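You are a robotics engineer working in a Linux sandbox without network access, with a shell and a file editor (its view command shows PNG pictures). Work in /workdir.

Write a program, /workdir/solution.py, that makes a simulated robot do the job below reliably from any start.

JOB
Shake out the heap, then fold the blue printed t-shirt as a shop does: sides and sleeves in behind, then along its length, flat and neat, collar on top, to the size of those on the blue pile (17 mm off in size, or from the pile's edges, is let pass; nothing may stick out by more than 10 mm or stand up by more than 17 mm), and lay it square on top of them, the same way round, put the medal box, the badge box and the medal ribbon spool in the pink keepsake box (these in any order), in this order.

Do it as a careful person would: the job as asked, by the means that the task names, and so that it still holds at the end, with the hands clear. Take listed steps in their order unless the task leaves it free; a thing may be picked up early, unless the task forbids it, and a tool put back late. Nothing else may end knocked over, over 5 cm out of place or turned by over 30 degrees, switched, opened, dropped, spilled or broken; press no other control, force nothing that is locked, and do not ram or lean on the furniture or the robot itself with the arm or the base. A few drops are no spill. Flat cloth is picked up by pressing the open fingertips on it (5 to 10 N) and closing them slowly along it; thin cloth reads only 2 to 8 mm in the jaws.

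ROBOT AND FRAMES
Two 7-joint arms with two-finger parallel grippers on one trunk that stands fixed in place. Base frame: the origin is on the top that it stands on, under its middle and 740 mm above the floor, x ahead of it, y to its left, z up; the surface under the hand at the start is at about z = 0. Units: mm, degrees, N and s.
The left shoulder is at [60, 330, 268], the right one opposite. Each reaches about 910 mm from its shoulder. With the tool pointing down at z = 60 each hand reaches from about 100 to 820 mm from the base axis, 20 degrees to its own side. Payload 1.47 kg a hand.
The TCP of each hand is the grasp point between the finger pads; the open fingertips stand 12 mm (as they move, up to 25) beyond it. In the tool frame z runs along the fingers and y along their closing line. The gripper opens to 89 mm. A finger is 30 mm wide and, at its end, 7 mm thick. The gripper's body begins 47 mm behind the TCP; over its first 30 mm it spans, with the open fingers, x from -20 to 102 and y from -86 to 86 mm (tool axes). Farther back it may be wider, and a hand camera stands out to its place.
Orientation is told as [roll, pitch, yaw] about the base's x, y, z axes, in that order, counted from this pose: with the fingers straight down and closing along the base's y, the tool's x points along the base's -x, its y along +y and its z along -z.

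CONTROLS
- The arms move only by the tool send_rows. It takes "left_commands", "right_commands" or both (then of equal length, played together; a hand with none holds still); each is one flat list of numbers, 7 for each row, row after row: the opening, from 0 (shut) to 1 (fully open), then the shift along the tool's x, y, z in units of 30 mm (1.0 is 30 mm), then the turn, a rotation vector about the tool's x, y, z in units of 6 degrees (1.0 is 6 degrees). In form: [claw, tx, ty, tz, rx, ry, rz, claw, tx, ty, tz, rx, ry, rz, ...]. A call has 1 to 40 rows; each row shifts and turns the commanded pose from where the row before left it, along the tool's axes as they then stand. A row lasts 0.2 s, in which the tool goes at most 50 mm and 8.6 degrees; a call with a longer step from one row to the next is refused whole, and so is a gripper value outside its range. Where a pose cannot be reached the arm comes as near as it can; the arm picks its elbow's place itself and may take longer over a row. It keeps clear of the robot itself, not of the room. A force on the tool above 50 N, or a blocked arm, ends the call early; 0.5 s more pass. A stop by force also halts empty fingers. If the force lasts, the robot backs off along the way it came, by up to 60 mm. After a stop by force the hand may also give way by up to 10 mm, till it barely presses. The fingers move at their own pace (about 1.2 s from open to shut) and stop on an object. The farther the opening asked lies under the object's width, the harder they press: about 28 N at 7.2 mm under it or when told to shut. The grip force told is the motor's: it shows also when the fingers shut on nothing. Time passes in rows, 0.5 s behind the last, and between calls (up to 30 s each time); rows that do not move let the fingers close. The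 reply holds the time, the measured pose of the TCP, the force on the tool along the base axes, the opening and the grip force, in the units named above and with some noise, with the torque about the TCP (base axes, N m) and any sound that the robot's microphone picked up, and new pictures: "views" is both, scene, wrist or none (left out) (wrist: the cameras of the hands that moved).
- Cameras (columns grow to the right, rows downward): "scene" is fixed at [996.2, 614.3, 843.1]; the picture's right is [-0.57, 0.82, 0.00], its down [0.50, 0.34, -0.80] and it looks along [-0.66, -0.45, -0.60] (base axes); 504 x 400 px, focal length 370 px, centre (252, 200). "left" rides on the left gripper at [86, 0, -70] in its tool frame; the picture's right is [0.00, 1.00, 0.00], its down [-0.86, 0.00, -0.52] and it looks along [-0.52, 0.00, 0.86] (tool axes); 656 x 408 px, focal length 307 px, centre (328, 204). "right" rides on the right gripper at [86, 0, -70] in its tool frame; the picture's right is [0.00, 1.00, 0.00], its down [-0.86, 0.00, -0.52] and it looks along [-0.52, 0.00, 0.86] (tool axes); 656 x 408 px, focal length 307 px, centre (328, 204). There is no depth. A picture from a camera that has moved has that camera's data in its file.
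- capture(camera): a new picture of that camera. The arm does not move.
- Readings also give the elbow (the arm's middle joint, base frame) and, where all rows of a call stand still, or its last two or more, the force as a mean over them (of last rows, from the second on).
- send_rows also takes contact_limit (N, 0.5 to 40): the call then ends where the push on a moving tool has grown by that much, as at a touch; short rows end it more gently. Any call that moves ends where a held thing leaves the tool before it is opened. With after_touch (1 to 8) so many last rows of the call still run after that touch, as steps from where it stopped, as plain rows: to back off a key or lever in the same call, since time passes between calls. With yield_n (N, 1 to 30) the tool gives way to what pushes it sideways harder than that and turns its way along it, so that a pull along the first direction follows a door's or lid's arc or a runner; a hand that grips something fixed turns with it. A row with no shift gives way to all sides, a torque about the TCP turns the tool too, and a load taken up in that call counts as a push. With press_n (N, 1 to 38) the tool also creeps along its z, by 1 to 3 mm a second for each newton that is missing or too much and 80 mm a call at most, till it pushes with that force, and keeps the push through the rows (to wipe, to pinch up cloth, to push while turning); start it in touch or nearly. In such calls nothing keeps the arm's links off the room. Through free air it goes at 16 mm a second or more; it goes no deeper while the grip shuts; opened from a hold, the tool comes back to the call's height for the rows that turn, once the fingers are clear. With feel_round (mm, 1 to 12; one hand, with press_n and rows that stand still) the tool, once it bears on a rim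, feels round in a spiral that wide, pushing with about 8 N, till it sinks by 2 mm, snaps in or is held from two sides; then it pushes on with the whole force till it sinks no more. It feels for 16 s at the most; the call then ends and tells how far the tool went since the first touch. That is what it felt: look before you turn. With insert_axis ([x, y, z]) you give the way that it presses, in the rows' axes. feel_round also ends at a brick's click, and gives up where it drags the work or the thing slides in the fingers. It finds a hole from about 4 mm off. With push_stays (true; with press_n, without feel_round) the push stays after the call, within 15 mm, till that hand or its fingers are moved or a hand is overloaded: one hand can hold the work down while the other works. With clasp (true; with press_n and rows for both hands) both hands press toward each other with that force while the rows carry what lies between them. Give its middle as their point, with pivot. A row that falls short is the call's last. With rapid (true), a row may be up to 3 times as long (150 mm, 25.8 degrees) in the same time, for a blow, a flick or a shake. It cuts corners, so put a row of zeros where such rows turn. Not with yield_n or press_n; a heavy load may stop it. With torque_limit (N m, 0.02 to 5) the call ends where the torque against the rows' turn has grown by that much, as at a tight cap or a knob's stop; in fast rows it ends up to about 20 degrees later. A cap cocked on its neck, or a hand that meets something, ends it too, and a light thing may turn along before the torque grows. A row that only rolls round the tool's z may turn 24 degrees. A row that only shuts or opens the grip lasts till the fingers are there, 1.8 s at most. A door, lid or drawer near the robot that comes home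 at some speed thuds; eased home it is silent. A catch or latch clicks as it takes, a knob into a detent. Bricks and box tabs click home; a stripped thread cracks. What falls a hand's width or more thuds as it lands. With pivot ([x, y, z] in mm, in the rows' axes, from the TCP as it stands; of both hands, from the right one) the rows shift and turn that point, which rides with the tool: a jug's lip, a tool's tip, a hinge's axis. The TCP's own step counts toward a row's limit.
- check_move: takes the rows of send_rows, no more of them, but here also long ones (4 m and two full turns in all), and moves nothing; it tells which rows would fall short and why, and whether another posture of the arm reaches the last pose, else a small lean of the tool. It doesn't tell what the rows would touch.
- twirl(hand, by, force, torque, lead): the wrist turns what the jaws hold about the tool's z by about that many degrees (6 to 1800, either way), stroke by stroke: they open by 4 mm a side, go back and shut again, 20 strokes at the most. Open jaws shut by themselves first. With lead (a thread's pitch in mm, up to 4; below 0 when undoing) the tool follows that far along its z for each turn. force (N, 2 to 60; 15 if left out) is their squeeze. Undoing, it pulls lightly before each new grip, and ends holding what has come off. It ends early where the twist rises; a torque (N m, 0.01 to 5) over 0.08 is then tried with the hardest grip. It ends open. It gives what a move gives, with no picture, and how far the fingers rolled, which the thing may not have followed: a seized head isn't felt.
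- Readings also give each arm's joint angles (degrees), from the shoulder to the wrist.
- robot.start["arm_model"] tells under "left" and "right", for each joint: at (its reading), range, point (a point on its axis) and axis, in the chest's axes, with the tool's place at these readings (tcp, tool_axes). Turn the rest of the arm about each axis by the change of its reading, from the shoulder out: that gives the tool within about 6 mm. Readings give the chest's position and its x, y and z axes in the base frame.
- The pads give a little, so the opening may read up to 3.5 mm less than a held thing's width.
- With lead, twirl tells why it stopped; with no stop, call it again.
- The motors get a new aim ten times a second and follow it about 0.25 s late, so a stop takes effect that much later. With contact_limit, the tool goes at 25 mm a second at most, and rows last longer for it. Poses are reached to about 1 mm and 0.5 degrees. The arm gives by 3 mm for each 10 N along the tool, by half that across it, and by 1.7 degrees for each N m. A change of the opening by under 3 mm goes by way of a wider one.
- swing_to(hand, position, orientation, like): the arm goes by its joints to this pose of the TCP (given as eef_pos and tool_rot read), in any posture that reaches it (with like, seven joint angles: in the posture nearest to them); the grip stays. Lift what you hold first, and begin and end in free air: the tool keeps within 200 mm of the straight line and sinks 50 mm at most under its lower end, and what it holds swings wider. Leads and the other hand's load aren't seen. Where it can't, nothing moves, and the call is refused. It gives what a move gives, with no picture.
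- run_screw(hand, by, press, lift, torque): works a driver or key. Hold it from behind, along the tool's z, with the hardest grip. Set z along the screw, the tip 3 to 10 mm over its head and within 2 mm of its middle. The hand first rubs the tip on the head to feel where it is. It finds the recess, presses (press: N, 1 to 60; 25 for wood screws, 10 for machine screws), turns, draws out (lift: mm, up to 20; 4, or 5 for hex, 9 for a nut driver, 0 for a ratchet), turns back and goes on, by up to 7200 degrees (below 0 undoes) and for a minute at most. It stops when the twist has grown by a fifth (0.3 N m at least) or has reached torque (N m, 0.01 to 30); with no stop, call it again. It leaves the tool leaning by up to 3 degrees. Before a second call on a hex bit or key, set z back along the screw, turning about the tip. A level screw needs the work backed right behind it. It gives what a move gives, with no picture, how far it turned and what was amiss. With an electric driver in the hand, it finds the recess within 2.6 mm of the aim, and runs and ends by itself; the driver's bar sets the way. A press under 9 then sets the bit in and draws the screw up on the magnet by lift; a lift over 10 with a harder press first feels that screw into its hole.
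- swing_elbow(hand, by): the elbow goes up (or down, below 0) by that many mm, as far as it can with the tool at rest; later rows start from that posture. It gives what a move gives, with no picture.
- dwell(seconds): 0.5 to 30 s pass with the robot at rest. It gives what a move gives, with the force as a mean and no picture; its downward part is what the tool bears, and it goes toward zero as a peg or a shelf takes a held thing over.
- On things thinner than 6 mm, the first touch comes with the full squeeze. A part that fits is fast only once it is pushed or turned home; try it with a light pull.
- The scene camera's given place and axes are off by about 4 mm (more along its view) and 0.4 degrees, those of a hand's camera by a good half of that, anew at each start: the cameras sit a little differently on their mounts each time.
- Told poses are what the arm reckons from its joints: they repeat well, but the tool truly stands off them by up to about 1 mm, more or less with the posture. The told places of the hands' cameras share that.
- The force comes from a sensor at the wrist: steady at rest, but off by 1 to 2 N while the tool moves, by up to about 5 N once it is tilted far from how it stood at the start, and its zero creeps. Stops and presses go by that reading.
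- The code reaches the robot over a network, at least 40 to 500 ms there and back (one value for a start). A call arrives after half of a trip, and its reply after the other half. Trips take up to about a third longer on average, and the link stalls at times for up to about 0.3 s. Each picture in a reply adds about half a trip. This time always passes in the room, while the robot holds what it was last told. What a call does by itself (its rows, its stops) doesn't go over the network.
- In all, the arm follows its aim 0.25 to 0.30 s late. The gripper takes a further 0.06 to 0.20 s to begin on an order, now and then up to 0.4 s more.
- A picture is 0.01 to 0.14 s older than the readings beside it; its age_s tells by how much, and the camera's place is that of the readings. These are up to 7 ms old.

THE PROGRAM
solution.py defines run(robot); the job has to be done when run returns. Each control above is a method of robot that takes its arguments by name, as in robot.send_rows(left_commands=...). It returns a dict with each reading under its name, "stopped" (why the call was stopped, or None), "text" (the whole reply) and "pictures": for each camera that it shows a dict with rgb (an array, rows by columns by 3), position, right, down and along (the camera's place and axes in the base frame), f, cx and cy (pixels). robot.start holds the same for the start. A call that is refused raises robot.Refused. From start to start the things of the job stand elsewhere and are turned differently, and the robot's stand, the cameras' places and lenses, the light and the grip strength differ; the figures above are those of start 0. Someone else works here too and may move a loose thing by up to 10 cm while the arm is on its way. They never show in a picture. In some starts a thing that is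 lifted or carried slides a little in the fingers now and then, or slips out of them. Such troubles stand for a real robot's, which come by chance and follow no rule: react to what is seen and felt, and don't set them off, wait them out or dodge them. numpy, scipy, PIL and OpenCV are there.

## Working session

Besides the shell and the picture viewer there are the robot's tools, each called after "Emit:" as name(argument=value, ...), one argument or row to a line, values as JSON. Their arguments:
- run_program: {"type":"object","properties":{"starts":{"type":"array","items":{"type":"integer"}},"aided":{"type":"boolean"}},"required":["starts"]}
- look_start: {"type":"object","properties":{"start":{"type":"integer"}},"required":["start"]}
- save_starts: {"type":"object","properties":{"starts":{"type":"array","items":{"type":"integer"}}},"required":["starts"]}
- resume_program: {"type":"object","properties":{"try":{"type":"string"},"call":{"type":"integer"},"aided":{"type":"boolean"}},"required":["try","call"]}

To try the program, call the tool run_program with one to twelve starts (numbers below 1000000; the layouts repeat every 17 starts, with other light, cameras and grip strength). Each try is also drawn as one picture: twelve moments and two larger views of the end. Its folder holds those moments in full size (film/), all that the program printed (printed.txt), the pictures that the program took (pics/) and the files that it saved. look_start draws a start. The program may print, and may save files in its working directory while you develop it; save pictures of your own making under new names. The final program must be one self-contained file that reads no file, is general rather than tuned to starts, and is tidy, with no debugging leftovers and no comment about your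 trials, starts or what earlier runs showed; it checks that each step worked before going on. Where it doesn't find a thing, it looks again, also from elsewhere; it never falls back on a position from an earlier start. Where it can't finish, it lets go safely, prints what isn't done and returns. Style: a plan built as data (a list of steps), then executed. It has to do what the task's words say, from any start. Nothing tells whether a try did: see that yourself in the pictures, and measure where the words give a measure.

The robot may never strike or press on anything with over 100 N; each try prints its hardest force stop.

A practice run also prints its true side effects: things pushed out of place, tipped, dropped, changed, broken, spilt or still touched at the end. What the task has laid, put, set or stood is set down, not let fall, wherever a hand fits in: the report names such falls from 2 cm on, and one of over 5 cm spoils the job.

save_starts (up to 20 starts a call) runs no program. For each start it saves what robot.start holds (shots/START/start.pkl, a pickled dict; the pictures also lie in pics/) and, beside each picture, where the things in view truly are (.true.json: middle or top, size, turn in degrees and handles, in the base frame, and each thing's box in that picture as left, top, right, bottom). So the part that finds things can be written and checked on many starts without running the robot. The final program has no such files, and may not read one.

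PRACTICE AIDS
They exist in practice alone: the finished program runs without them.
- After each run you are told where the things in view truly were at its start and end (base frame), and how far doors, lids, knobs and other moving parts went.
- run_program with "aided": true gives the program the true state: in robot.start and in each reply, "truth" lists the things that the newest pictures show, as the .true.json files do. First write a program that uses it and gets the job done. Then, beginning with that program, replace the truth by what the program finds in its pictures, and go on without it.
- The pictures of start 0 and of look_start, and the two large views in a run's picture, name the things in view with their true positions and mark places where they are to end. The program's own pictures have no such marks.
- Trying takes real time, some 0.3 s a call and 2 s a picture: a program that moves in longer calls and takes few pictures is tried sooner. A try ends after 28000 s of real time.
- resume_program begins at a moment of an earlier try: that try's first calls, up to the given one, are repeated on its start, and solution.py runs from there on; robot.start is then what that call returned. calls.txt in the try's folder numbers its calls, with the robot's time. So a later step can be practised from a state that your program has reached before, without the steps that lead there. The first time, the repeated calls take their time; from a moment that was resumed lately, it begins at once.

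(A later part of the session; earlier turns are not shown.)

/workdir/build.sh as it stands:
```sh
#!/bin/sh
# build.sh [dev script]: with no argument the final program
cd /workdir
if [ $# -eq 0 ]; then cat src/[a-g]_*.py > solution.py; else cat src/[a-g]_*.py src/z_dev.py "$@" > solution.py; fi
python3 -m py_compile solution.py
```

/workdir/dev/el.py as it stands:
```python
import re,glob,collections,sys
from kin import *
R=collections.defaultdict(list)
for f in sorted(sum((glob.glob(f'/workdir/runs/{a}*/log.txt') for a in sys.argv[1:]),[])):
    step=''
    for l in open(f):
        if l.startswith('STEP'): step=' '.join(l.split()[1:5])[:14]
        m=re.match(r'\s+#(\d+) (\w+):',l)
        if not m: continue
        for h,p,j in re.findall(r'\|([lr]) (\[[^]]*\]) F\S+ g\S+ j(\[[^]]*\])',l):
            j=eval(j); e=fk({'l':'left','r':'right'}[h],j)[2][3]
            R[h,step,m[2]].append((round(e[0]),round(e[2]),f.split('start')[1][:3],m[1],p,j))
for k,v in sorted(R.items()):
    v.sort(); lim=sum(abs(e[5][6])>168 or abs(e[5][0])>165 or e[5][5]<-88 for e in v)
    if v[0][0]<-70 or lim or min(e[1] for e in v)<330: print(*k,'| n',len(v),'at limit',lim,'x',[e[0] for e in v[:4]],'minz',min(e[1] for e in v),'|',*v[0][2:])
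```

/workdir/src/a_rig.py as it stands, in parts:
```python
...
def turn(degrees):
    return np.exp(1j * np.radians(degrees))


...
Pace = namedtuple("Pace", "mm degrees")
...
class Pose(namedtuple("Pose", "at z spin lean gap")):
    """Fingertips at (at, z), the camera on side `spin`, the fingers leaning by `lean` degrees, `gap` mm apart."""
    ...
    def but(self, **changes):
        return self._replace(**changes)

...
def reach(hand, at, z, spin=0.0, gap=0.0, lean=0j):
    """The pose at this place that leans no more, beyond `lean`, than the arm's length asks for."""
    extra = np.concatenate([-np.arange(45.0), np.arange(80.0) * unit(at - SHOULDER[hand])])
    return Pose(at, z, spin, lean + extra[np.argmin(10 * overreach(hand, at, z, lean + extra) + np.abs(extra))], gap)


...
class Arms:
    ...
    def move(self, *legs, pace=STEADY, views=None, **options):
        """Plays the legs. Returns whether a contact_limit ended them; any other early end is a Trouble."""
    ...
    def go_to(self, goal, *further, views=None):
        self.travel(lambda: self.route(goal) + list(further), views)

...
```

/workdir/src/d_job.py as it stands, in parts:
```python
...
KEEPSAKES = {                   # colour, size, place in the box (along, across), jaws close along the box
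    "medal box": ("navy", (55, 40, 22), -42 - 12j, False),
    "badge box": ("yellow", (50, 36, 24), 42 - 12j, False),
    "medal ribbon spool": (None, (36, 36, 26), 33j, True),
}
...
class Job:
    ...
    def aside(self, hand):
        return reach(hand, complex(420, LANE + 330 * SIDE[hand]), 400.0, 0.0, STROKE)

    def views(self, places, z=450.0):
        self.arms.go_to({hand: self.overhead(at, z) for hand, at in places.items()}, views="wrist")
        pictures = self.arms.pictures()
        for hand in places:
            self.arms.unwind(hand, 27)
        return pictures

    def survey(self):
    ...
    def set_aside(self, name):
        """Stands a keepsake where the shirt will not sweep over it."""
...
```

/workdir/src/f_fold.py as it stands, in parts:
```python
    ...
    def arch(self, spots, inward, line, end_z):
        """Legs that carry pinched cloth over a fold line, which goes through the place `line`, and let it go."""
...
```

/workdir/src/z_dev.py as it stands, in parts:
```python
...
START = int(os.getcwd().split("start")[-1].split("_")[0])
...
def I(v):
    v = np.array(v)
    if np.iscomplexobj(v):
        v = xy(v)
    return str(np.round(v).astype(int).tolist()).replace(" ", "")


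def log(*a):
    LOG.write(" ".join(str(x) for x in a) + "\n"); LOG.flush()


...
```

```bash
cd /workdir; cat src/c_shirt.py; cat dev/kin.py dev/ed.py dev/sum.sh; grep -v "^  #" runs/028_start214/log.txt | head -40
```

```text
# ---------------------------------------------------------------- the shirt's outline

# The flat shirt as u + iv: u from its middle line, v from the neck down. The half with u >= 0.
SLEEVE_TIP, CUFF_END, ARMPIT, HEM_CORNER = 248 + 113j, 205 + 187j, 160 + 180j, 154 + 430j
HALF_SHIRT = [13j, 30 + 10j, 54 - 2j, 150 + 44j, SLEEVE_TIP, CUFF_END, ARMPIT, HEM_CORNER, 430j]
MIDDLE, PRINT, LOW_PRINT = 215j, (-70 + 85j, 70 + 235j), (-90 + 195j, 90 + 240j)
LETTERING, RIM_STEP = 102.0, 6.0


def flat_shirt():
    """Its corners, points all round its rim, their outward normals and a picture of it at 2 mm a cell."""
    corners = np.array(HALF_SHIRT + [-np.conj(z) for z in HALF_SHIRT[-2:0:-1]])
    rim, normals = [], []
    for a, b in zip(corners, np.roll(corners, -1)):
        count = round(abs(b - a) / RIM_STEP)
        rim += [a + (b - a) * (k + 0.5) / count for k in range(count)]
        normals += [-1j * unit(b - a)] * count
    body = cv2.fillPoly(np.zeros((260, 290), np.uint8), [np.int32(xy(corners + 290 + 40j) / 2)], 1)
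    return corners, np.array(rim), np.array(normals), ndi.distance_transform_edt(1 - body) * 2


CORNERS, RIM, RIM_NORMALS, OUTSIDE = flat_shirt()
HEM = (np.abs(RIM.real) < 125) & (RIM.imag > 425)


def off_shirt(own):
    """How far places in the shirt's own frame lie outside the flat shirt."""
    return OUTSIDE[np.clip(own.imag / 2 + 20, 0, 259).astype(int), np.clip(own.real / 2 + 145, 0, 289).astype(int)]


class Lie(namedtuple("Lie", "origin way score")):
    """A place and turn of the flat shirt, and how well the outline bears it out."""

    def place(self, own):
        return self.origin + self.way * own

    def own(self, at):
        return (at - self.origin) / self.way


def large(mask):
    """The parts of the mask that are larger than any piece of the print."""
    labels, _ = ndi.label(mask)
    return mask & (np.bincount(labels.ravel()) > 2500)[labels]


class Cloth:
    """The shirt as the hand cameras show it from above: its cells, its outline and its print."""

    def __init__(self, pictures, allowed, height=3.0):
        seen = np.array([from_above(p, unshaded(p), height) > 0.99 for p in pictures])
        views = np.array([from_above(p, balanced(p), height) for p in pictures])
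        blue = coloured(views, "shirt")
        mask = np.all([~large(s & ~b) for b, s in zip(blue, seen)], 0) & seen.any(0) & allowed
        pieces = [piece for piece in blobs(ndi.binary_opening(mask)) if (piece & blue.any(0)).sum() > 1500]
        if not pieces:
            raise Trouble("the shirt is not to be seen")
        self.mask = ndi.binary_fill_holes(pieces[0])
        self.rgb = (views * seen[..., None]).sum(0) / np.maximum(seen.sum(0), 1)[..., None]
        self.cells = GRID[self.mask]
        self.area = len(self.cells) * CELL ** 2
        self.printed = GRID[ndi.binary_erosion(self.mask, iterations=5) & (self.rgb[..., 0] > 0.7 * self.rgb[..., 2])
                            & (self.rgb[..., 0] > 0.6)]
        fine = cv2.resize(cv2.GaussianBlur(np.float32(self.mask), (0, 0), 1.0), None, fx=2, fy=2) > 0.5
        line = max(cv2.findContours(np.uint8(fine), cv2.RETR_EXTERNAL, cv2.CHAIN_APPROX_NONE)[0], key=len)[:, 0]
        line = ndi.gaussian_filter1d(line - 0.5, 1.5, axis=0, mode="wrap") @ (1j, 1) * CELL / 2 + ORIGIN
        self.normals = -1j * unit(ndi.gaussian_filter1d(xy(line), 4, axis=0, order=1, mode="wrap") @ (1, 1j))
        self.normals *= np.sign(np.sum((line - line.mean()) * self.normals.conj()).real)
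        self.line = line + 0.5 * self.normals

    def nearest(self, at):
        return self.line[np.argmin(np.abs(self.line - at))]

    def inward(self, at, radius=45.0):
        return unit(self.cells[np.abs(self.cells - self.nearest(at)) < radius].mean() - at)

    def sharpness(self):
        """For each point of the outline: near 1 at a thin tip, 0 on a straight edge, below 0 in a bay."""
        disc = np.float32(np.abs(np.arange(-20, 21)[:, None] + 1j * np.arange(-20, 21)) <= 20)
        return 1 - 2 * cv2.filter2D(np.float32(self.mask), -1, disc / disc.sum())[cell_of(self.line)]

    def lies(self, trusted, count=3):
        """The best ways to lay the flat shirt's rim along the trusted part of the outline."""
        keep = trusted(self.line)
        if keep.sum() < 100:
            return []
        way = self.normals[keep][::14, None] / RIM_NORMALS[::2]
        origin = self.line[keep][::14, None] - way * RIM[::2]
        way, origin, scores = self.fit(way.ravel(), origin.ravel(), keep, RIM, RIM_NORMALS)
        sample = self.cells[trusted(self.cells)][::9]
        scores -= (off_shirt((sample - origin[:, None]) / way[:, None]) > 7).sum(1) * 9 * CELL ** 2 / 60
        chosen = []
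        for k in np.argsort(-scores):
            lie = Lie(origin[k], way[k], scores[k])
            if len(chosen) < count and all(np.abs(lie.place(CORNERS) - other.place(CORNERS)).mean() > 30 for other in chosen):
                chosen.append(lie)
        return chosen

    def follow(self, lie, part):
        """The lie near a known one at which this part of the rim fits best."""
        shifts = (np.arange(-40, 41, 8)[:, None] + 1j * np.arange(-40, 41, 8)).reshape(-1, 1)
        way = lie.way * turn(np.arange(-12, 13, 3)) + 0 * shifts
        origin = lie.place(MIDDLE) + shifts - way * MIDDLE
        way, origin, scores = self.fit(way.ravel(), origin.ravel(), np.s_[:], RIM[part], RIM_NORMALS[part])
        k = np.argmax(scores - 0.3 * np.abs(origin - lie.origin) - 0.3 * np.abs(origin + 430j * way - lie.place(430j)))
        return Lie(origin[k], way[k], scores[k])

    def fit(self, way, origin, keep, rim, rim_normals):
        """Refines the most promising of these turns and places; the score is the length of rim that lies on the outline."""
        line, normals = self.line[keep], self.normals[keep]
        nearest = cKDTree(xy(line)).query(xy(GRID))[1]

        def agreement(tolerance, every=1):
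            placed = way[:, None] * rim[::every] + origin[:, None]
            k = nearest[cell_of(placed)]
            facing = (way[:, None] * rim_normals[::every] * normals[k].conj()).real
            return np.exp(-(np.abs(placed - line[k]) / tolerance) ** 2) * np.clip((facing - 0.6) / 0.3, 0, 1), placed, line[k]

        best = np.argsort(-agreement(10, 2)[0].sum(1))[:500]
        way, origin = way[best], origin[best]
        for tolerance in (14, 12, 10, 8, 7, 7):
            weight, placed, beside = agreement(tolerance)
            pivot = (weight * placed).sum(1) / (weight.sum(1) + 1e-9)
            out = way[:, None] * rim_normals
            slopes = np.stack([out.real, out.imag, (1j * (placed - pivot[:, None]) * out.conj()).real / 100], -1)
            pull = np.einsum("hk,hki,hk->hi", weight, slopes, ((beside - placed) * out.conj()).real)
            step = np.linalg.solve(np.einsum("hk,hki,hkj->hij", weight, slopes, slopes) + 0.3 * np.eye(3), pull[..., None])[..., 0]
            spin = np.exp(1j * step[:, 2] / 100)
            way, origin = way * spin, (origin - pivot) * spin + pivot + step[:, 0] + 1j * step[:, 1]
        return way, origin, RIM_STEP * agreement(7)[0].sum(1)

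    def bare(self, lie):
        """For each point of the rim, whether it lies open on the outline."""
        distance, k = cKDTree(xy(self.line)).query(xy(lie.place(RIM)))
        return (distance < 9) & ((lie.way * RIM_NORMALS * self.normals[k].conj()).real > 0.8)

    def gaps(self, lie):
        """For each point of the rim, how far from it the outline passes."""
        return cKDTree(xy(self.line)).query(xy(lie.place(RIM)))[0]

    def extent(self, lie, side, v, band=8.0):
        """How far the cloth reaches out on one side of the middle line, at `v` from the neck."""
        own = lie.own(self.line)
        return (side * own.real)[np.abs(own.imag - v) < band].max(initial=0)

    def sleeve(self, lie, side):
        return self.extent(lie, side, 135.0, 45.0)

    def narrowest(self, lie):
        return min(self.extent(lie, 1, v) + self.extent(lie, -1, v) for v in (250, 320, 390))

    def neck(self, lie):
        """The own places of the two ends of the neck's notch, if the outline shows it; else None."""
        own = lie.own(self.line)
        near = own[np.abs(own.imag - 8) < 36]
        a, middle, b = (near[np.abs(near.real - u) < reach] for u, reach in ((50, 30), (0, 12), (-50, 30)))
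        if min(len(a), len(middle), len(b)) == 0:
            return None
        a, b = a[np.argmin(a.imag - 0.1 * a.real)], b[np.argmin(b.imag + 0.1 * b.real)]
        depth = middle.imag.min() - (a.imag + b.imag) / 2
        return (a, b) if (depth > 4 and abs(a - b) > 65) or (self.area > 105000 and middle.imag.min() < 22) else None

    def hem(self, lie):
        """The own v of the end opposite the neck."""
        own = lie.own(self.line)
        return np.median(own.imag[(np.abs(own.real) < 70) & (own.imag > min(MIDDLE.imag, own.imag.max() - 50))])

    def block(self, way):
        """The folded cloth as a block that points about this way, from the tips of its collar to its other end."""
        ways = way * turn(np.arange(-40, 40, 0.5))
        straight = np.exp(-(wrap(heading(self.normals / ways[:, None]), 90) / 6) ** 2)
        way = ways[np.argmax(straight.sum(1))]
        own = self.line / way
        facing = [own[(self.normals / (way * out)).real > 0.9] for out in (1, 1j, -1j)]
        if min(map(len, facing)) < 20:
            raise Trouble("the shirt has no straight edges")
        end, left, right = np.median(facing[0].real), np.median(facing[1].imag), np.median(facing[2].imag)
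        collar = np.mean([own.real[side * (own.imag - (left + right) / 2) > 0].min() for side in (1, -1)])
        return Block(way * complex(end + collar, left + right) / 2, way, end - collar, left - right, 0.0, 25.0)

    def hem_step(self, packet, across):
        """How far from the collar's tips the hem lies on the folded shirt: it is brighter than the shade before it."""
        depths = np.arange(34.0, 92.0, CELL)
        places = packet.at + packet.way * (depths[:, None] - packet.length / 2 + 1j * (across + np.arange(-14, 15, CELL)))
        steps = np.correlate(self.rgb[cell_of(places)][..., 2].mean(1), [-1] * 4 + [1] * 4, "valid")
        return depths[4 + np.argmax(steps - 0.004 * np.abs(depths[4:-3] - 57))] - 1

    def face_up(self, lie):
        own = lie.own(self.printed)
        low = np.abs(own.real[within(own, LOW_PRINT)])
        return (len(low) > 15 and np.percentile(low, 95) < 56) or (within(own, PRINT).sum() > 60 and self.neck(lie) is not None)

    def flaws(self, lie):
        """The own places along the rim where cloth is missing, and those of cloth that lies beyond it."""
        gap = ndi.distance_transform_edt(~self.mask)[cell_of(lie.place(RIM))] * CELL
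        own = lie.own(self.line)
        return RIM[gap > 14], own[off_shirt(own) > 14]



class Relief:
    """The shirt on the pile as two near views show it, in the pile's own frame: along it from the collar, and across."""

    OWN = np.arange(-150.0, 150.0, 1.25)[:, None] + 1j * np.arange(-130.0, 130.0, 1.25)

    def __init__(self, pictures, pile):
        heights, agreement, rgb = sweep(pictures, pile.at + pile.way * self.OWN, pile.top + np.arange(-45.0, 56.0, 1.5))
        self.heights = heights - pile.top
        shirt = ndi.binary_fill_holes(coloured(rgb, "shirt") | within(self.OWN, (-50 - 50j, 100 + 50j)))
        pieces = blobs(ndi.binary_opening(shirt & (self.heights > 8), iterations=3))
        if not pieces or pieces[0].sum() < 12000:
            raise Trouble("the shirt does not lie on the pile")
        self.mask = ndi.binary_fill_holes(pieces[0])
        self.inner = ndi.binary_erosion(self.mask, iterations=5) & (agreement > 0.42)
        self.letters = self.lettering(self.OWN[(np.abs(self.OWN) < 85) & (rgb[..., 0] > 0.7 * rgb[..., 2]) & (rgb[..., 0] > 0.6)])

    @staticmethod
    def lettering(printed):
        """The middle of the broad line of letters on the chest."""
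        wide = printed[np.abs(printed.imag - np.median(printed.imag)) > 34] if len(printed) else printed
        if len(wide) < 40:
            raise Trouble("the shirt does not lie print up")
        line = printed[np.abs(printed.real - np.median(wide.real)) < 16]
        return complex(wide.real[np.abs(wide.real - np.median(wide.real)) < 20].mean(), np.percentile(line.imag, (2, 98)).mean())

    def edge(self, outward, first, last):
        """How far out the shirt reaches in this direction, for each cell from `first` to `last` along the edge."""
        own = self.OWN / outward
        axis = int(outward.imag != 0)
        reaches, beside = np.where(self.mask, own.real, 0).max(axis), (self.OWN.real if axis else self.OWN.imag).mean(axis)
        return reaches[(beside > first) & (beside < last)]

    def ends(self):
        """Where the collar's tips are too thin to stand out from the pile, they are reckoned from the lettering."""
        tips = np.mean([self.edge(-1 + 0j, *band).max() for band in ((-75, -25), (25, 75))])
        return min(-tips, self.letters.real - LETTERING), np.percentile(self.edge(1 + 0j, -70, 70), 65)

    def sides(self, first=-65, last=90):
        return -np.percentile(self.edge(-1j, first, last), 75), np.percentile(self.edge(1j, first, last), 75)

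    def peak(self):
        """The highest place and its height."""
        heights = ndi.uniform_filter(self.heights * self.inner, 7)
        return self.OWN.flat[heights.argmax()], heights.max()
import pickle,numpy as np
from scipy.spatial.transform import Rotation as Rot
import sys; sys.path.insert(0,'/workdir/dev')
from base import orient
S=pickle.load(open('/workdir/shots/0/start.pkl','rb'))
def fk(h,q):
    m=S['arm_model'][h]; R=np.eye(3); t=np.zeros(3); P=[];A=[]
    for k in range(7):
        p=np.array(m['point'][k]);a=np.array(m['axis'][k]);a/=np.linalg.norm(a)
        P.append(R@p+t);A.append(R@a)
        Q=Rot.from_rotvec(a*np.radians(q[k]-m['at'][k])).as_matrix()
        t=t+R@(p-Q@p);R=R@Q
    o=np.array([0,0,268.])
    return R@np.array(m['tcp'])+t+o,R@np.array(m['tool_axes']).T,np.array(P)+o,np.array(A)
def ik(h,q,p,R,it=30):
    q=np.array(q,float);rg=np.array(S['arm_model'][h]['range'])
    for _ in range(it):
        t,Q,P,A=fk(h,q)
        e=np.r_[p-t,200*Rot.from_matrix(R@Q.T).as_rotvec()]
        J=np.vstack([np.cross(A,t-P).T,200*A.T])
        Ji=J.T@np.linalg.inv(J@J.T+100*np.eye(6))
        nul=np.zeros(7);nul[2]=-0.1*np.radians(q[2])
        dq=Ji@e+(np.eye(7)-Ji@J)@nul
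        dq*=min(1,0.2/np.abs(dq).max())
        q=np.clip(q+np.degrees(dq),rg[:,0],rg[:,1])
    return q,np.linalg.norm(e[:3]),np.degrees(np.linalg.norm(e[3:])/200)
def follow(h,wps,q=None):
    q=S['arm_model'][h]['at'] if q is None else q
    for p,a in wps:
        t,Q,_,_=fk(h,q);R=orient(*a);rv=Rot.from_matrix(Q.T@R).as_rotvec();w=0
        for s in np.linspace(0,1,13)[1:]:
            q,e,r=ik(h,q,t+(np.array(p)-t)*s,Q@Rot.from_rotvec(rv*s).as_matrix(),10);w=max(w,e)
        print(h,p,a,'q',q.round(0),'err %.0f %.1f worst %.0f'%(e,r,w),'elbow',fk(h,q)[2][3].round(),'wrist',fk(h,q)[2][4].round())
    return q
if __name__=='__main__':
    print(fk('left',[34.1,25.6,-14.4,21.7,8.4,133.0,-153.4])[0])
    follow('right',[((400,-150,350),(0,20,-90)),((400,-100,330),(0,80,-120)),((400,50,330),(0,80,-120)),((400,50,150),(0,70,-120)),((400,0,700),(0,70,-120)),((400,0,800),(0,80,-120)),((450,-50,550),(0,60,-90)),((150,-50,20),(0,45,-90)),((650,-50,20),(0,45,-90))])
    follow('left',[((400,150,350),(0,20,90)),((400,100,330),(0,80,120)),((400,50,700),(0,70,120)),((450,250,550),(0,60,90)),((450,250,20),(0,45,90)),((200,250,20),(0,0,90)),((650,250,20),(0,45,90))])
def sub(p,a,b):
    s=open(p).read(); assert s.count(a)==1,(p,a,s.count(a)); open(p,'w').write(s.replace(a,b))
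def between(p,a,b,new):
    s=open(p).read(); i=s.index(a); j=s.index(b,i) if b else len(s); open(p,'w').write(s[:i]+new+s[j:])
A,B,C,D,E,F,G,Z=['/workdir/src/'+n+'.py' for n in 'a_rig b_see c_shirt d_job e_open f_fold g_plan z_dev'.split()]
#!/bin/sh
# sum.sh RUNPREFIX : short story of each start
for d in /workdir/runs/$1*; do echo "== $(basename $d) $(tail -1 $d/log.txt)"; grep -E "^(PINCH|BLOCK|ONPILE|SLIDE|could|opening|Exception|[A-Za-z]*Error|The job|Not done|letting|laying|medal|badge|HEM)" $d/log.txt | awk '/^PINCH/{printf "%s ", substr($2,1,7); n=1; next} /^HEM/{printf "H%d ", $2; next} /^SLIDE/{printf "slide "; n=1; next} /^BLOCK/{printf "[%sx%s+%s] ", $4,$5,$7; n=1; next} {if(n)print ""; n=0; sub(/^ONPILE call /,"  "); print}' | cut -c1-230; done
Wed Dec 23 23:44:12 2026
MODE plain
elbow [250,-245,481]
TROUBLE stopped in row 19 (right hand): the arm was blocked (upper arm on something outside); the commanded pose is now the measured one
ELBOW 200 [-137,-260,480] 0.9 time_s: 65.9 [-25.4, -5.8, 87.1] [280.6, -58.7, 95.8]
ELBOW 200 [-137,-260,480] 0.9 time_s: 66.8 [-25.4, -5.8, 87.1] [280.6, -58.8, 95.9]
TROUBLE stopped in row 1 (right hand): the arm was blocked (upper arm on something outside); the commanded pose is now the measured one
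MODE up
TROUBLE stopped in row 2 (right hand): the arm was blocked (upper arm on something outside); the commanded pose is now the measured one
ELBOW 200 [-158,-261,458] 1.0 time_s: 72.2 [-24.1, -6.6, 86.6] [292.4, -60.5, 130.9]
ELBOW 200 [-158,-261,458] 0.9 time_s: 73.1 [-24.1, -6.6, 86.6] [292.4, -60.4, 130.9]
TROUBLE stopped in row 2 (right hand): the arm was blocked (upper arm on something outside); the commanded pose is now the measured one
MODE split
elbow [249,-245,482]
elbow [220,-252,507]
elbow [173,-267,536]
elbow [119,-293,557]
elbow [70,-322,565]
elbow [29,-343,564]
elbow [4,-349,560]
elbow [-28,-312,552]
TROUBLE a pose was out of reach
ELBOW 200 [-45,-275,541] 0.9 time_s: 90.2 [-28.4, -5.5, 87.7] [268.4, -57.7, 65.9]
ELBOW 200 [-45,-275,541] 0.9 time_s: 91.1 [-28.4, -5.5, 87.7] [268.4, -57.6, 65.9]
MODE mid
elbow [249,-245,481]
ELBOW 200 [70,-322,565] 0.9 time_s: 102.6 [-15.1, -6.1, 86.9] [425.4, -68.3, 161.6]
TROUBLE a pose was out of reach
ELBOW 200 [-46,-275,541] 0.9 time_s: 105.9 [-28.4, -5.9, 87.5] [268.0, -57.8, 65.7]
ELBOW 200 [-46,-275,541] 0.9 time_s: 106.8 [-28.4, -5.9, 87.5] [268.0, -57.7, 65.8]
END t 110.5 wall 195
```

```bash
cd /workdir; cat > dev/e15.py <<'EOF'
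@guarded
def run(robot):
    global FOLD_LEAN
    job = Job(robot); job.survey(); arms = job.arms
    for name in KEEPSAKES: job.set_aside(name)
    arms.go_to({"left": job.aside("left")})
    FOLD_LEAN = {27: 0.0, 44: 10.0, 61: 18.0}[START]
    log("LEAN", FOLD_LEAN)
    for at, angle, z in ((589 - 77j, -4, 0), (570 - 70j, 8, 0), (570 - 60j, -14, 60), (600 - 20j, 0, 70), (570 + 30j, 0, 80), (570 + 30j, -14, 80)):
        way = turn(angle)
        pose = Pose(at, 16.0 + z, -90.0 + angle, 6j * way, 0.0)
        try:
            arms.go_to({"right": pose.but(z=160.0)}); arms.move({"right": pose})
            legs = [{k: v.but(z=v.z + z) if k == "right" else v for k, v in leg.items()} for leg in job.arch({"right": pose.but(z=4.0)}, -way, at - 160 * way, 24.0)]
            arms.move(*legs[:-3], pace=Pace(30, 8)); a = arms.reply; arms.move(*legs[-3:]); b = arms.reply
            log("CASE", at, angle, *(I(r["right_elbow"]) + " " + I(r["right_joint angles"]) for r in (a, b)))
        except Trouble as t:
            log("TROUBLE", at, angle, t, I(arms.reply["right_elbow"]))
            try: arms.move({"right": reach("right", arms.now["right"].at + 200, 160.0, arms.now["right"].spin)})
            except Trouble as t: log("TROUBLE2", t)
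        try: job.views({"right": 410 - 70j})
        except Trouble as t: log("TROUBLE", t)
EOF
./build.sh dev/e15.py; cd dev; python3 el.py 027 2>/dev/null | head -50
```

```text
l fold one side  look | n 11 at limit 0 x [-86, -84, -68, -67] minz 525 | 219 79 [398,230,474] [-8, -40, 17, 117, 8, 78, 7]
l fold the other look | n 12 at limit 0 x [-75, -67, -35, -33] minz 506 | 219 85 [398,231,474] [15, -38, 4, 117, -5, 77, 19]
l fold the other unwind | n 15 at limit 0 x [-75, -67, -67, -67] minz 528 | 219 86 [398,231,474] [15, -38, 4, 117, -5, 78, 19]
l fold the shirt carry_over | n 22 at limit 0 x [-123, -66, -10, 27] minz 334 | 219 96 [239,156,129] [8, -46, 34, 167, 36, 59, 102]
l fold the shirt look | n 11 at limit 1 x [-87, -87, -83, -80] minz 484 | 212 85 [400,229,473] [-7, -40, 16, 117, 7, 77, 8]
l fold the shirt put_down | n 3 at limit 0 x [-71, -46, -27] minz 520 | 214 109 [262,78,233] [39, -42, 14, 155, 5, 52, 134]
l fold the shirt withdraw | n 2 at limit 0 x [-71, -71] minz 520 | 214 110 [262,78,233] [39, -42, 14, 155, 5, 52, 134]
l lay the shirt  look | n 16 at limit 0 x [-86, -86, -86, -85] minz 480 | 204 134 [399,231,474] [-26, -45, 25, 116, 19, 80, -2]
l lay the shirt  put_down | n 2 at limit 1 x [21, 158] minz 539 | 213 131 [420,410,425] [-13, -18, 1, 103, 0, 95, -13]
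l lay the shirt  stack | n 50 at limit 0 x [-118, -108, -106, -104] minz 379 | 220 127 [420,172,254] [153, 55, -129, 152, 47, 45, 82]
l lay the shirt  unwind | n 9 at limit 0 x [-85, -68, -67, -67] minz 515 | 220 119 [400,229,473] [-22, -43, 24, 117, 16, 80, 0]
l shake the shir draw_aside | n 27 at limit 0 x [-90, -80, -65, -61] minz 362 | 211 82 [228,185,118] [17, -40, 21, 167, 21, 60, 22]
l shake the shir let_go | n 56 at limit 0 x [-144, -139, -134, -129] minz 477 | 204 48 [202,218,117] [3, -52, 31, 170, 30, 72, 98]
l shake the shir look | n 127 at limit 0 x [-88, -88, -88, -88] minz 508 | 213 159 [400,230,472] [-5, -40, 15, 117, 6, 77, 9]
l shake the shir pinch | n 174 at limit 0 x [-96, -89, -82, -44] minz 416 | 211 104 [236,192,82] [4, -38, 50, 167, 23, 52, 116]
l shake the shir put_down | n 40 at limit 0 x [-71, -71, -71, -71] minz 520 | 214 115 [262,78,233] [39, -42, 14, 155, 5, 52, 134]
l shake the shir unwind | n 22 at limit 0 x [-87, -86, -84, -77] minz 519 | 204 26 [399,230,472] [-17, -42, 21, 117, 14, 79, 2]
l shake the shir withdraw | n 7 at limit 0 x [-71, -71, -71, 19] minz 520 | 214 118 [262,78,233] [39, -42, 14, 155, 5, 52, 134]
r fold one side  carry_over | n 22 at limit 1 x [86, 96, 103, 108] minz 485 | 214 91 [296,-41,120] [-102, 18, 132, 164, -77, -3, 111]
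r fold the other look | n 12 at limit 1 x [25, 64, 71, 73] minz 456 | 220 105 [400,-70,473] [46, -20, 0, 103, -17, 80, 47]
r fold the shirt carry_over | n 22 at limit 4 x [-163, -154, -138, -110] minz 334 | 214 104 [246,-53,48] [173, 50, -78, 162, 74, 18, 122]
r fold the shirt put_down | n 3 at limit 3 x [-139, -136, -135] minz 479 | 214 108 [249,-52,62] [175, 43, -84, 165, 58, 14, 131]
r fold the shirt release_keepsake | n 1 at limit 1 x [-135] minz 482 | 214 105 [247,-53,60] [175, 42, -84, 165, 56, 13, 133]
r fold the shirt withdraw | n 2 at limit 2 x [-142, -139] minz 475 | 214 111 [250,-51,63] [175, 44, -84, 164, 59, 15, 130]
r lay the shirt  release_keepsake | n 1 at limit 1 x [93] minz 334 | 213 127 [372,427,130] [91, 70, -46, 50, 28, 40, 176]
r lay the shirt  stack | n 40 at limit 3 x [-8, -1, 0, 20] minz 310 | 212 94 [422,63,280] [154, 23, -107, 125, 7, 35, 133]
r lay the shirt  unwind | n 9 at limit 1 x [-139, -5, 5, 5] minz 474 | 220 117 [261,26,125] [172, 46, -94, 150, 37, 29, 144]
r put the medal  search | n 5 at limit 0 x [-74, -36, -29, -26] minz 500 | 211 201 [430,-230,403] [-35, -47, 34, 126, 27, 71, -8]
r put the medal  take | n 75 at limit 0 x [-82, -81, -60, -47] minz 520 | 204 190 [310,-410,125] [15, -40, -35, 164, -27, 54, 4]
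r shake the shir draw_aside | n 27 at limit 0 x [-80, -74, -74, -50] minz 354 | 216 60 [247,-221,117] [13, -38, 14, 167, 15, 60, 14]
r shake the shir find_board | n 18 at limit 4 x [-156, -155, -143, -141] minz 461 | 214 120 [255,-48,71] [176, 48, -86, 163, 63, 20, 126]
r shake the shir let_go | n 56 at limit 0 x [-88, -82, -80, -77] minz 412 | 213 48 [200,-162,121] [35, -45, 15, 171, 16, 57, 36]
r shake the shir pinch | n 178 at limit 0 x [-91, -31, 5, 7] minz 365 | 204 65 [240,-183,81] [4, -37, 48, 168, 26, 50, 114]
r shake the shir put_down | n 42 at limit 6 x [-161, -161, -154, -149] minz 454 | 214 123 [257,-48,73] [175, 50, -86, 162, 65, 22, 124]
r shake the shir release_keepsake | n 6 at limit 2 x [-158, -145, 20, 20] minz 457 | 214 122 [256,-48,72] [175, 49, -86, 163, 64, 21, 125]
r shake the shir unwind | n 22 at limit 0 x [-83, -47, -42, -24] minz 509 | 215 144 [344,-183,403] [35, -46, 1, 133, -14, 74, 38]
r shake the shir withdraw | n 7 at limit 3 x [-154, -151, -151, 20] minz 463 | 214 126 [255,-47,72] [175, 48, -88, 162, 63, 22, 125]
r stand the badg search | n 1 at limit 0 x [-71] minz 535 | 214 15 [430,-230,404] [3, -36, 11, 128, 1, 65, 13]
r stand the meda search | n 4 at limit 0 x [-79, -79, -66, -43] minz 530 | 213 25 [428,-229,401] [-4, -38, 16, 129, 6, 64, 9]
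r stand the meda set_down | n 73 at limit 0 x [-91, -77, -77, -77] minz 457 | 215 8 [310,-410,134] [15, -42, -35, 163, -27, 56, 4]
r stand the meda take | n 111 at limit 0 x [-75, -67, 6, 6] minz 474 | 215 25 [280,-385,125] [13, -38, -31, 163, -17, 62, 29]
```

Emit:
run_program(
  starts=[27,44,61],
  aided=true,
)

```text
start 27: the program ran to its end; ended at 152 s after 54 calls; force stops 0; side effects: none; picture: runs/029_start27/film.png
truly, at the start (base frame, mm): blue printed t-shirt middle [475.0, 102.0, 33.0], its own corners (two of the hem, then the upper outer ends) [[555.0, 110.0, 2.0], [482.0, 93.0, 1.0], [429.0, 202.0, 1.0], [531.0, 32.0, 1.0]], the middle of its top edge [383.0, 126.0, 2.0], 20% lying open; medal box middle [496.0, -179.0, 19.0], turned 75.0 degrees; keepsake box top [585.0, -384.0, 4.0], turned 102.0 degrees; badge box middle [515.0, -109.0, 20.0], turned 75.0 degrees; medal ribbon spool middle [581.0, -165.0, 21.0], turned 75.0 degrees; keepsake board middle [538.0, -153.0, 4.0], turned 75.0 degrees; folded blue t-shirt middle [495.0, 401.0, 39.0], turned 82.0 degrees; folded blue t-shirt middle [492.0, 398.0, 18.0], turned 81.0 degrees; shirt board middle [491.0, 399.0, 4.0], turned 81.0 degrees
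truly, at the end (base frame, mm): blue printed t-shirt middle [475.0, 102.0, 33.0], its own corners (two of the hem, then the upper outer ends) [[555.0, 110.0, 2.0], [482.0, 93.0, 1.0], [429.0, 202.0, 1.0], [531.0, 32.0, 1.0]], the middle of its top edge [383.0, 126.0, 2.0], 20% lying open; medal box middle [311.0, -410.0, 11.0], turned 90.0 degrees; keepsake box top [585.0, -384.0, 4.0], turned 102.0 degrees; badge box middle [383.0, -409.0, 12.0], turned 90.0 degrees; medal ribbon spool middle [331.0, -340.0, 13.0], turned 75.0 degrees; folded blue t-shirt middle [495.0, 401.0, 39.0], turned 82.0 degrees; folded blue t-shirt middle [492.0, 398.0, 18.0], turned 81.0 degrees; shirt board middle [491.0, 399.0, 4.0], turned 81.0 degrees

start 44: the program ran to its end; ended at 167 s after 62 calls; force stops 0; side effects: none; picture: runs/029_start44/film.png
truly, at the start (base frame, mm): blue printed t-shirt middle [475.0, 102.0, 33.0], its own corners (two of the hem, then the upper outer ends) [[555.0, 110.0, 2.0], [482.0, 93.0, 1.0], [429.0, 202.0, 1.0], [531.0, 32.0, 1.0]], the middle of its top edge [383.0, 126.0, 2.0], 20% lying open; medal box middle [496.0, -179.0, 19.0], turned 75.0 degrees; keepsake box top [585.0, -384.0, 4.0], turned 102.0 degrees; badge box middle [515.0, -109.0, 20.0], turned 75.0 degrees; medal ribbon spool middle [581.0, -165.0, 21.0], turned 75.0 degrees; folded blue t-shirt middle [495.0, 401.0, 39.0], turned 82.0 degrees; folded blue t-shirt middle [492.0, 398.0, 18.0], turned 81.0 degrees; shirt board middle [491.0, 399.0, 4.0], turned 81.0 degrees; keepsake board middle [538.0, -153.0, 4.0], turned 75.0 degrees
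truly, at the end (base frame, mm): blue printed t-shirt middle [475.0, 102.0, 33.0], its own corners (two of the hem, then the upper outer ends) [[555.0, 110.0, 2.0], [482.0, 93.0, 1.0], [429.0, 202.0, 1.0], [531.0, 32.0, 1.0]], the middle of its top edge [383.0, 126.0, 2.0], 20% lying open; medal box middle [315.0, -409.0, 11.0], turned 90.0 degrees; keepsake box top [585.0, -384.0, 4.0], turned 102.0 degrees; badge box middle [398.0, -405.0, 12.0], turned 90.0 degrees; medal ribbon spool middle [343.0, -340.0, 13.0], turned 75.0 degrees; folded blue t-shirt middle [495.0, 401.0, 39.0], turned 82.0 degrees; folded blue t-shirt middle [492.0, 398.0, 18.0], turned 81.0 degrees; shirt board middle [491.0, 399.0, 4.0], turned 81.0 degrees

start 61: the program ran to its end; ended at 152 s after 61 calls; force stops 0; side effects: none; picture: runs/029_start61/film.png
truly, at the start (base frame, mm): blue printed t-shirt middle [475.0, 102.0, 33.0], its own corners (two of the hem, then the upper outer ends) [[555.0, 110.0, 2.0], [482.0, 93.0, 1.0], [429.0, 202.0, 1.0], [531.0, 32.0, 1.0]], the middle of its top edge [383.0, 126.0, 2.0], 20% lying open; medal box middle [496.0, -179.0, 19.0], turned 75.0 degrees; keepsake box top [585.0, -384.0, 4.0], turned 102.0 degrees; badge box middle [515.0, -109.0, 20.0], turned 75.0 degrees; medal ribbon spool middle [581.0, -165.0, 21.0], turned 75.0 degrees; folded blue t-shirt middle [495.0, 401.0, 39.0], turned 82.0 degrees; folded blue t-shirt middle [492.0, 398.0, 18.0], turned 81.0 degrees; shirt board middle [491.0, 399.0, 4.0], turned 81.0 degrees; keepsake board middle [538.0, -153.0, 4.0], turned 75.0 degrees
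truly, at the end (base frame, mm): blue printed t-shirt middle [475.0, 102.0, 33.0], its own corners (two of the hem, then the upper outer ends) [[555.0, 110.0, 2.0], [482.0, 93.0, 1.0], [429.0, 202.0, 1.0], [531.0, 32.0, 1.0]], the middle of its top edge [383.0, 126.0, 2.0], 20% lying open; medal box middle [310.0, -410.0, 11.0], turned 90.0 degrees; keepsake box top [585.0, -384.0, 4.0], turned 102.0 degrees; badge box middle [393.0, -407.0, 12.0], turned 90.0 degrees; medal ribbon spool middle [346.0, -349.0, 13.0], turned 75.0 degrees; folded blue t-shirt middle [495.0, 401.0, 39.0], turned 82.0 degrees; folded blue t-shirt middle [492.0, 398.0, 18.0], turned 81.0 degrees; shirt board middle [491.0, 399.0, 4.0], turned 81.0 degrees
```

```bash
cd /workdir; for s in 27 44 61; do grep -v "^  #" runs/029_start$s/log.txt; done; grep -B3 -A12 "STEP fold the shirt along" runs/027_start214/log.txt | cut -c1-260
```

```text
Thu Dec 24 00:05:14 2026
LEAN 0.0
CASE (589-77j) -4 [66,-297,564] [20,-5,34,159,17,22,132] [-31,-342,551] [25,-26,31,157,25,42,130]
CASE (570-70j) 8 [29,-331,564] [32,-15,17,168,22,24,110] [-66,-401,528] [35,-39,16,168,19,48,116]
CASE (570-60j) -14 [64,-307,565] [45,-6,15,147,6,33,159] [21,-349,563] [46,-18,16,143,8,48,161]
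CASE (600-20j) 0 [63,-335,566] [59,-11,-6,150,4,36,140] [30,-389,558] [60,-23,-4,146,2,52,145]
CASE (570+30j) 0 [76,-320,565] [76,-7,-15,144,2,37,149] [62,-374,562] [78,-18,-13,140,-2,52,156]
CASE (570+30j) -14 [104,-261,554] [43,6,22,130,-2,39,170] [71,-290,563] [44,-2,24,124,2,52,171]
END t 151.8 wall 236
Thu Dec 24 00:05:14 2026
badge box: stopped in row 10 (right hand): the held thing left the tool; the commanded pose is now the measured one
LEAN 10.0
CASE (589-77j) -4 [39,-290,562] [6,-10,53,164,7,12,147] [-62,-350,539] [25,-32,40,162,22,35,138]
CASE (570-70j) 8 [32,-340,564] [38,-15,11,170,22,21,111] [-61,-413,527] [39,-40,12,169,17,46,118]
CASE (570-60j) -14 [48,-304,564] [32,-8,32,149,-8,30,175] [-9,-341,557] [34,-21,34,144,4,46,168]
CASE (600-20j) 0 [37,-337,565] [45,-14,12,155,-4,29,151] [-4,-392,552] [50,-27,11,150,-1,46,151]
CASE (570+30j) 0 [64,-328,566] [68,-9,-3,148,-13,32,165] [44,-381,561] [71,-20,-2,144,-10,48,166]
CASE (570+30j) -14 [-80,-185,487] [149,41,-85,128,44,48,142] [-96,-219,495] [160,41,-99,123,38,60,147]
END t 167.2 wall 261
Thu Dec 24 00:05:14 2026
badge box: stopped in row 8 (right hand): the held thing left the tool; the commanded pose is now the measured one
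LEAN 18.0
CASE (589-77j) -4 [7,-273,555] [-7,-15,70,167,-4,6,162] [-86,-354,527] [24,-36,47,165,20,30,146]
CASE (570-70j) 8 [39,-342,565] [42,-15,6,169,22,21,109] [-55,-418,528] [40,-39,8,169,16,45,118]
CASE (570-60j) -14 [-9,-280,553] [-1,-17,70,150,-2,28,176] [-90,-308,524] [9,-34,61,144,18,46,160]
CASE (600-20j) 0 [-1,-323,559] [24,-18,37,158,-5,23,156] [-52,-381,539] [36,-33,29,154,3,41,151]
CASE (570+30j) 0 [40,-321,565] [44,-11,23,150,-21,29,175] [-4,-370,556] [48,-23,24,146,-8,44,167]
CASE (570+30j) -14 [-112,-182,461] [153,48,-86,129,44,47,146] [-125,-213,470] [161,48,-98,124,37,59,150]
END t 151.7 wall 245
  #96 pinch:990 t261 w2561 |l [306,-194,43] F[0,0,0] g4.3 j[62,32,8,109,-35,37,91] |r [592,-135,47] F[0,0,0] g4.3 j[21,32,-1,105,1,43,24] 
  #97 carry_over:1315 t265 w2639 |l [308,31,40] F[0,0,1] g4.3 j[68,18,-39,161,-54,-38,85] |r [597,-71,44] F[0,1,1] g4.0 j[40,53,-10,70,-16,77,44] 
  #98 carry_over:1318 t268 w2677 |l [310,58,120] F[0,0,0] g20.0 j[60,-5,-40,153,-108,-23,130] |r [599,-45,124] F[0,1,1] g19.6 j[42,52,-10,58,-15,90,42] 
STEP fold the shirt along its length call 98 t 267.5
  #99 look:821 t271 w2685 |l [399,231,473] F[0,0,0] g88.7 j[-79,-31,55,84,-146,-89,164] |r [400,-71,474] F[1,0,0] g88.7 j[51,-20,-4,103,-19,81,48] 
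  #100 unwind:299 t276 w2694 |l [400,230,472] F[0,0,0] g88.7 j[20,-37,1,117,-8,78,21] |r [400,-70,473] F[1,1,0] g88.7 j[51,-20,-4,103,-19,81,48] 
LOOK 12 call 100 area 75144 own [[617,22,9],[597,-79,20],[310,27,27],[300,-7,18]] neck [205,3,2] top 39.0 open 0.51
BLOCK [410,2] -4 426 181 beyond 7 widths [183,179,184,184]
PINCH fold_length l [615,52] z4 spin 86 lean 6 r [606,-76] z4 spin -94 lean 6
  #101 pinch:986 t279 w2708 |l [616,55,29] F[-1,0,5] g35.3 j[18,42,8,92,0,44,110] |r [607,-78,32] F[0,0,6] g35.3 j[34,39,-13,98,20,43,104] 
  #102 pinch:990 t282 w2761 |l [599,55,41] F[0,0,0] g4.0 j[18,38,8,97,1,43,111] |r [589,-77,41] F[0,0,0] g3.6 j[36,35,-14,102,20,42,104] 
  #103 carry_over:1315 t287 w2846 |l [273,78,48] F[0,0,1] g3.6 j[14,-11,39,170,-14,3,153] |r [258,-54,45] F[1,0,0] g3.6 j[168,49,-76,161,76,17,117] 
  #104 carry_over:1318 t288 w2874 |l [261,79,50] F[0,0,0] g19.6 j[19,-13,36,171,-11,4,153] |r [246,-53,48] F[1,1,0] g20.3 j[173,50,-78,162,74,18,122] STOP stopped in row 5 (right hand): the arm was blocked (upper arm on something outside); the commanded p !! r
could not fold the shirt along its length: stopped in row 5 (right hand): the arm was blocked (upper arm on something outside); the commanded pose is now the measured one
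  #105 release_keepsake:903 t290 w2904 |r [247,-53,60] F[1,1,0] g36.4 j[175,42,-84,165,56,13,133]  !! right hand out of reach, approached as far as the arm can: row 2 (row 2: joint 1 at its end (1 is at the shoulder); short by 30.0 mm and 0.0 degrees)
letting go: a pose was out of reach
```

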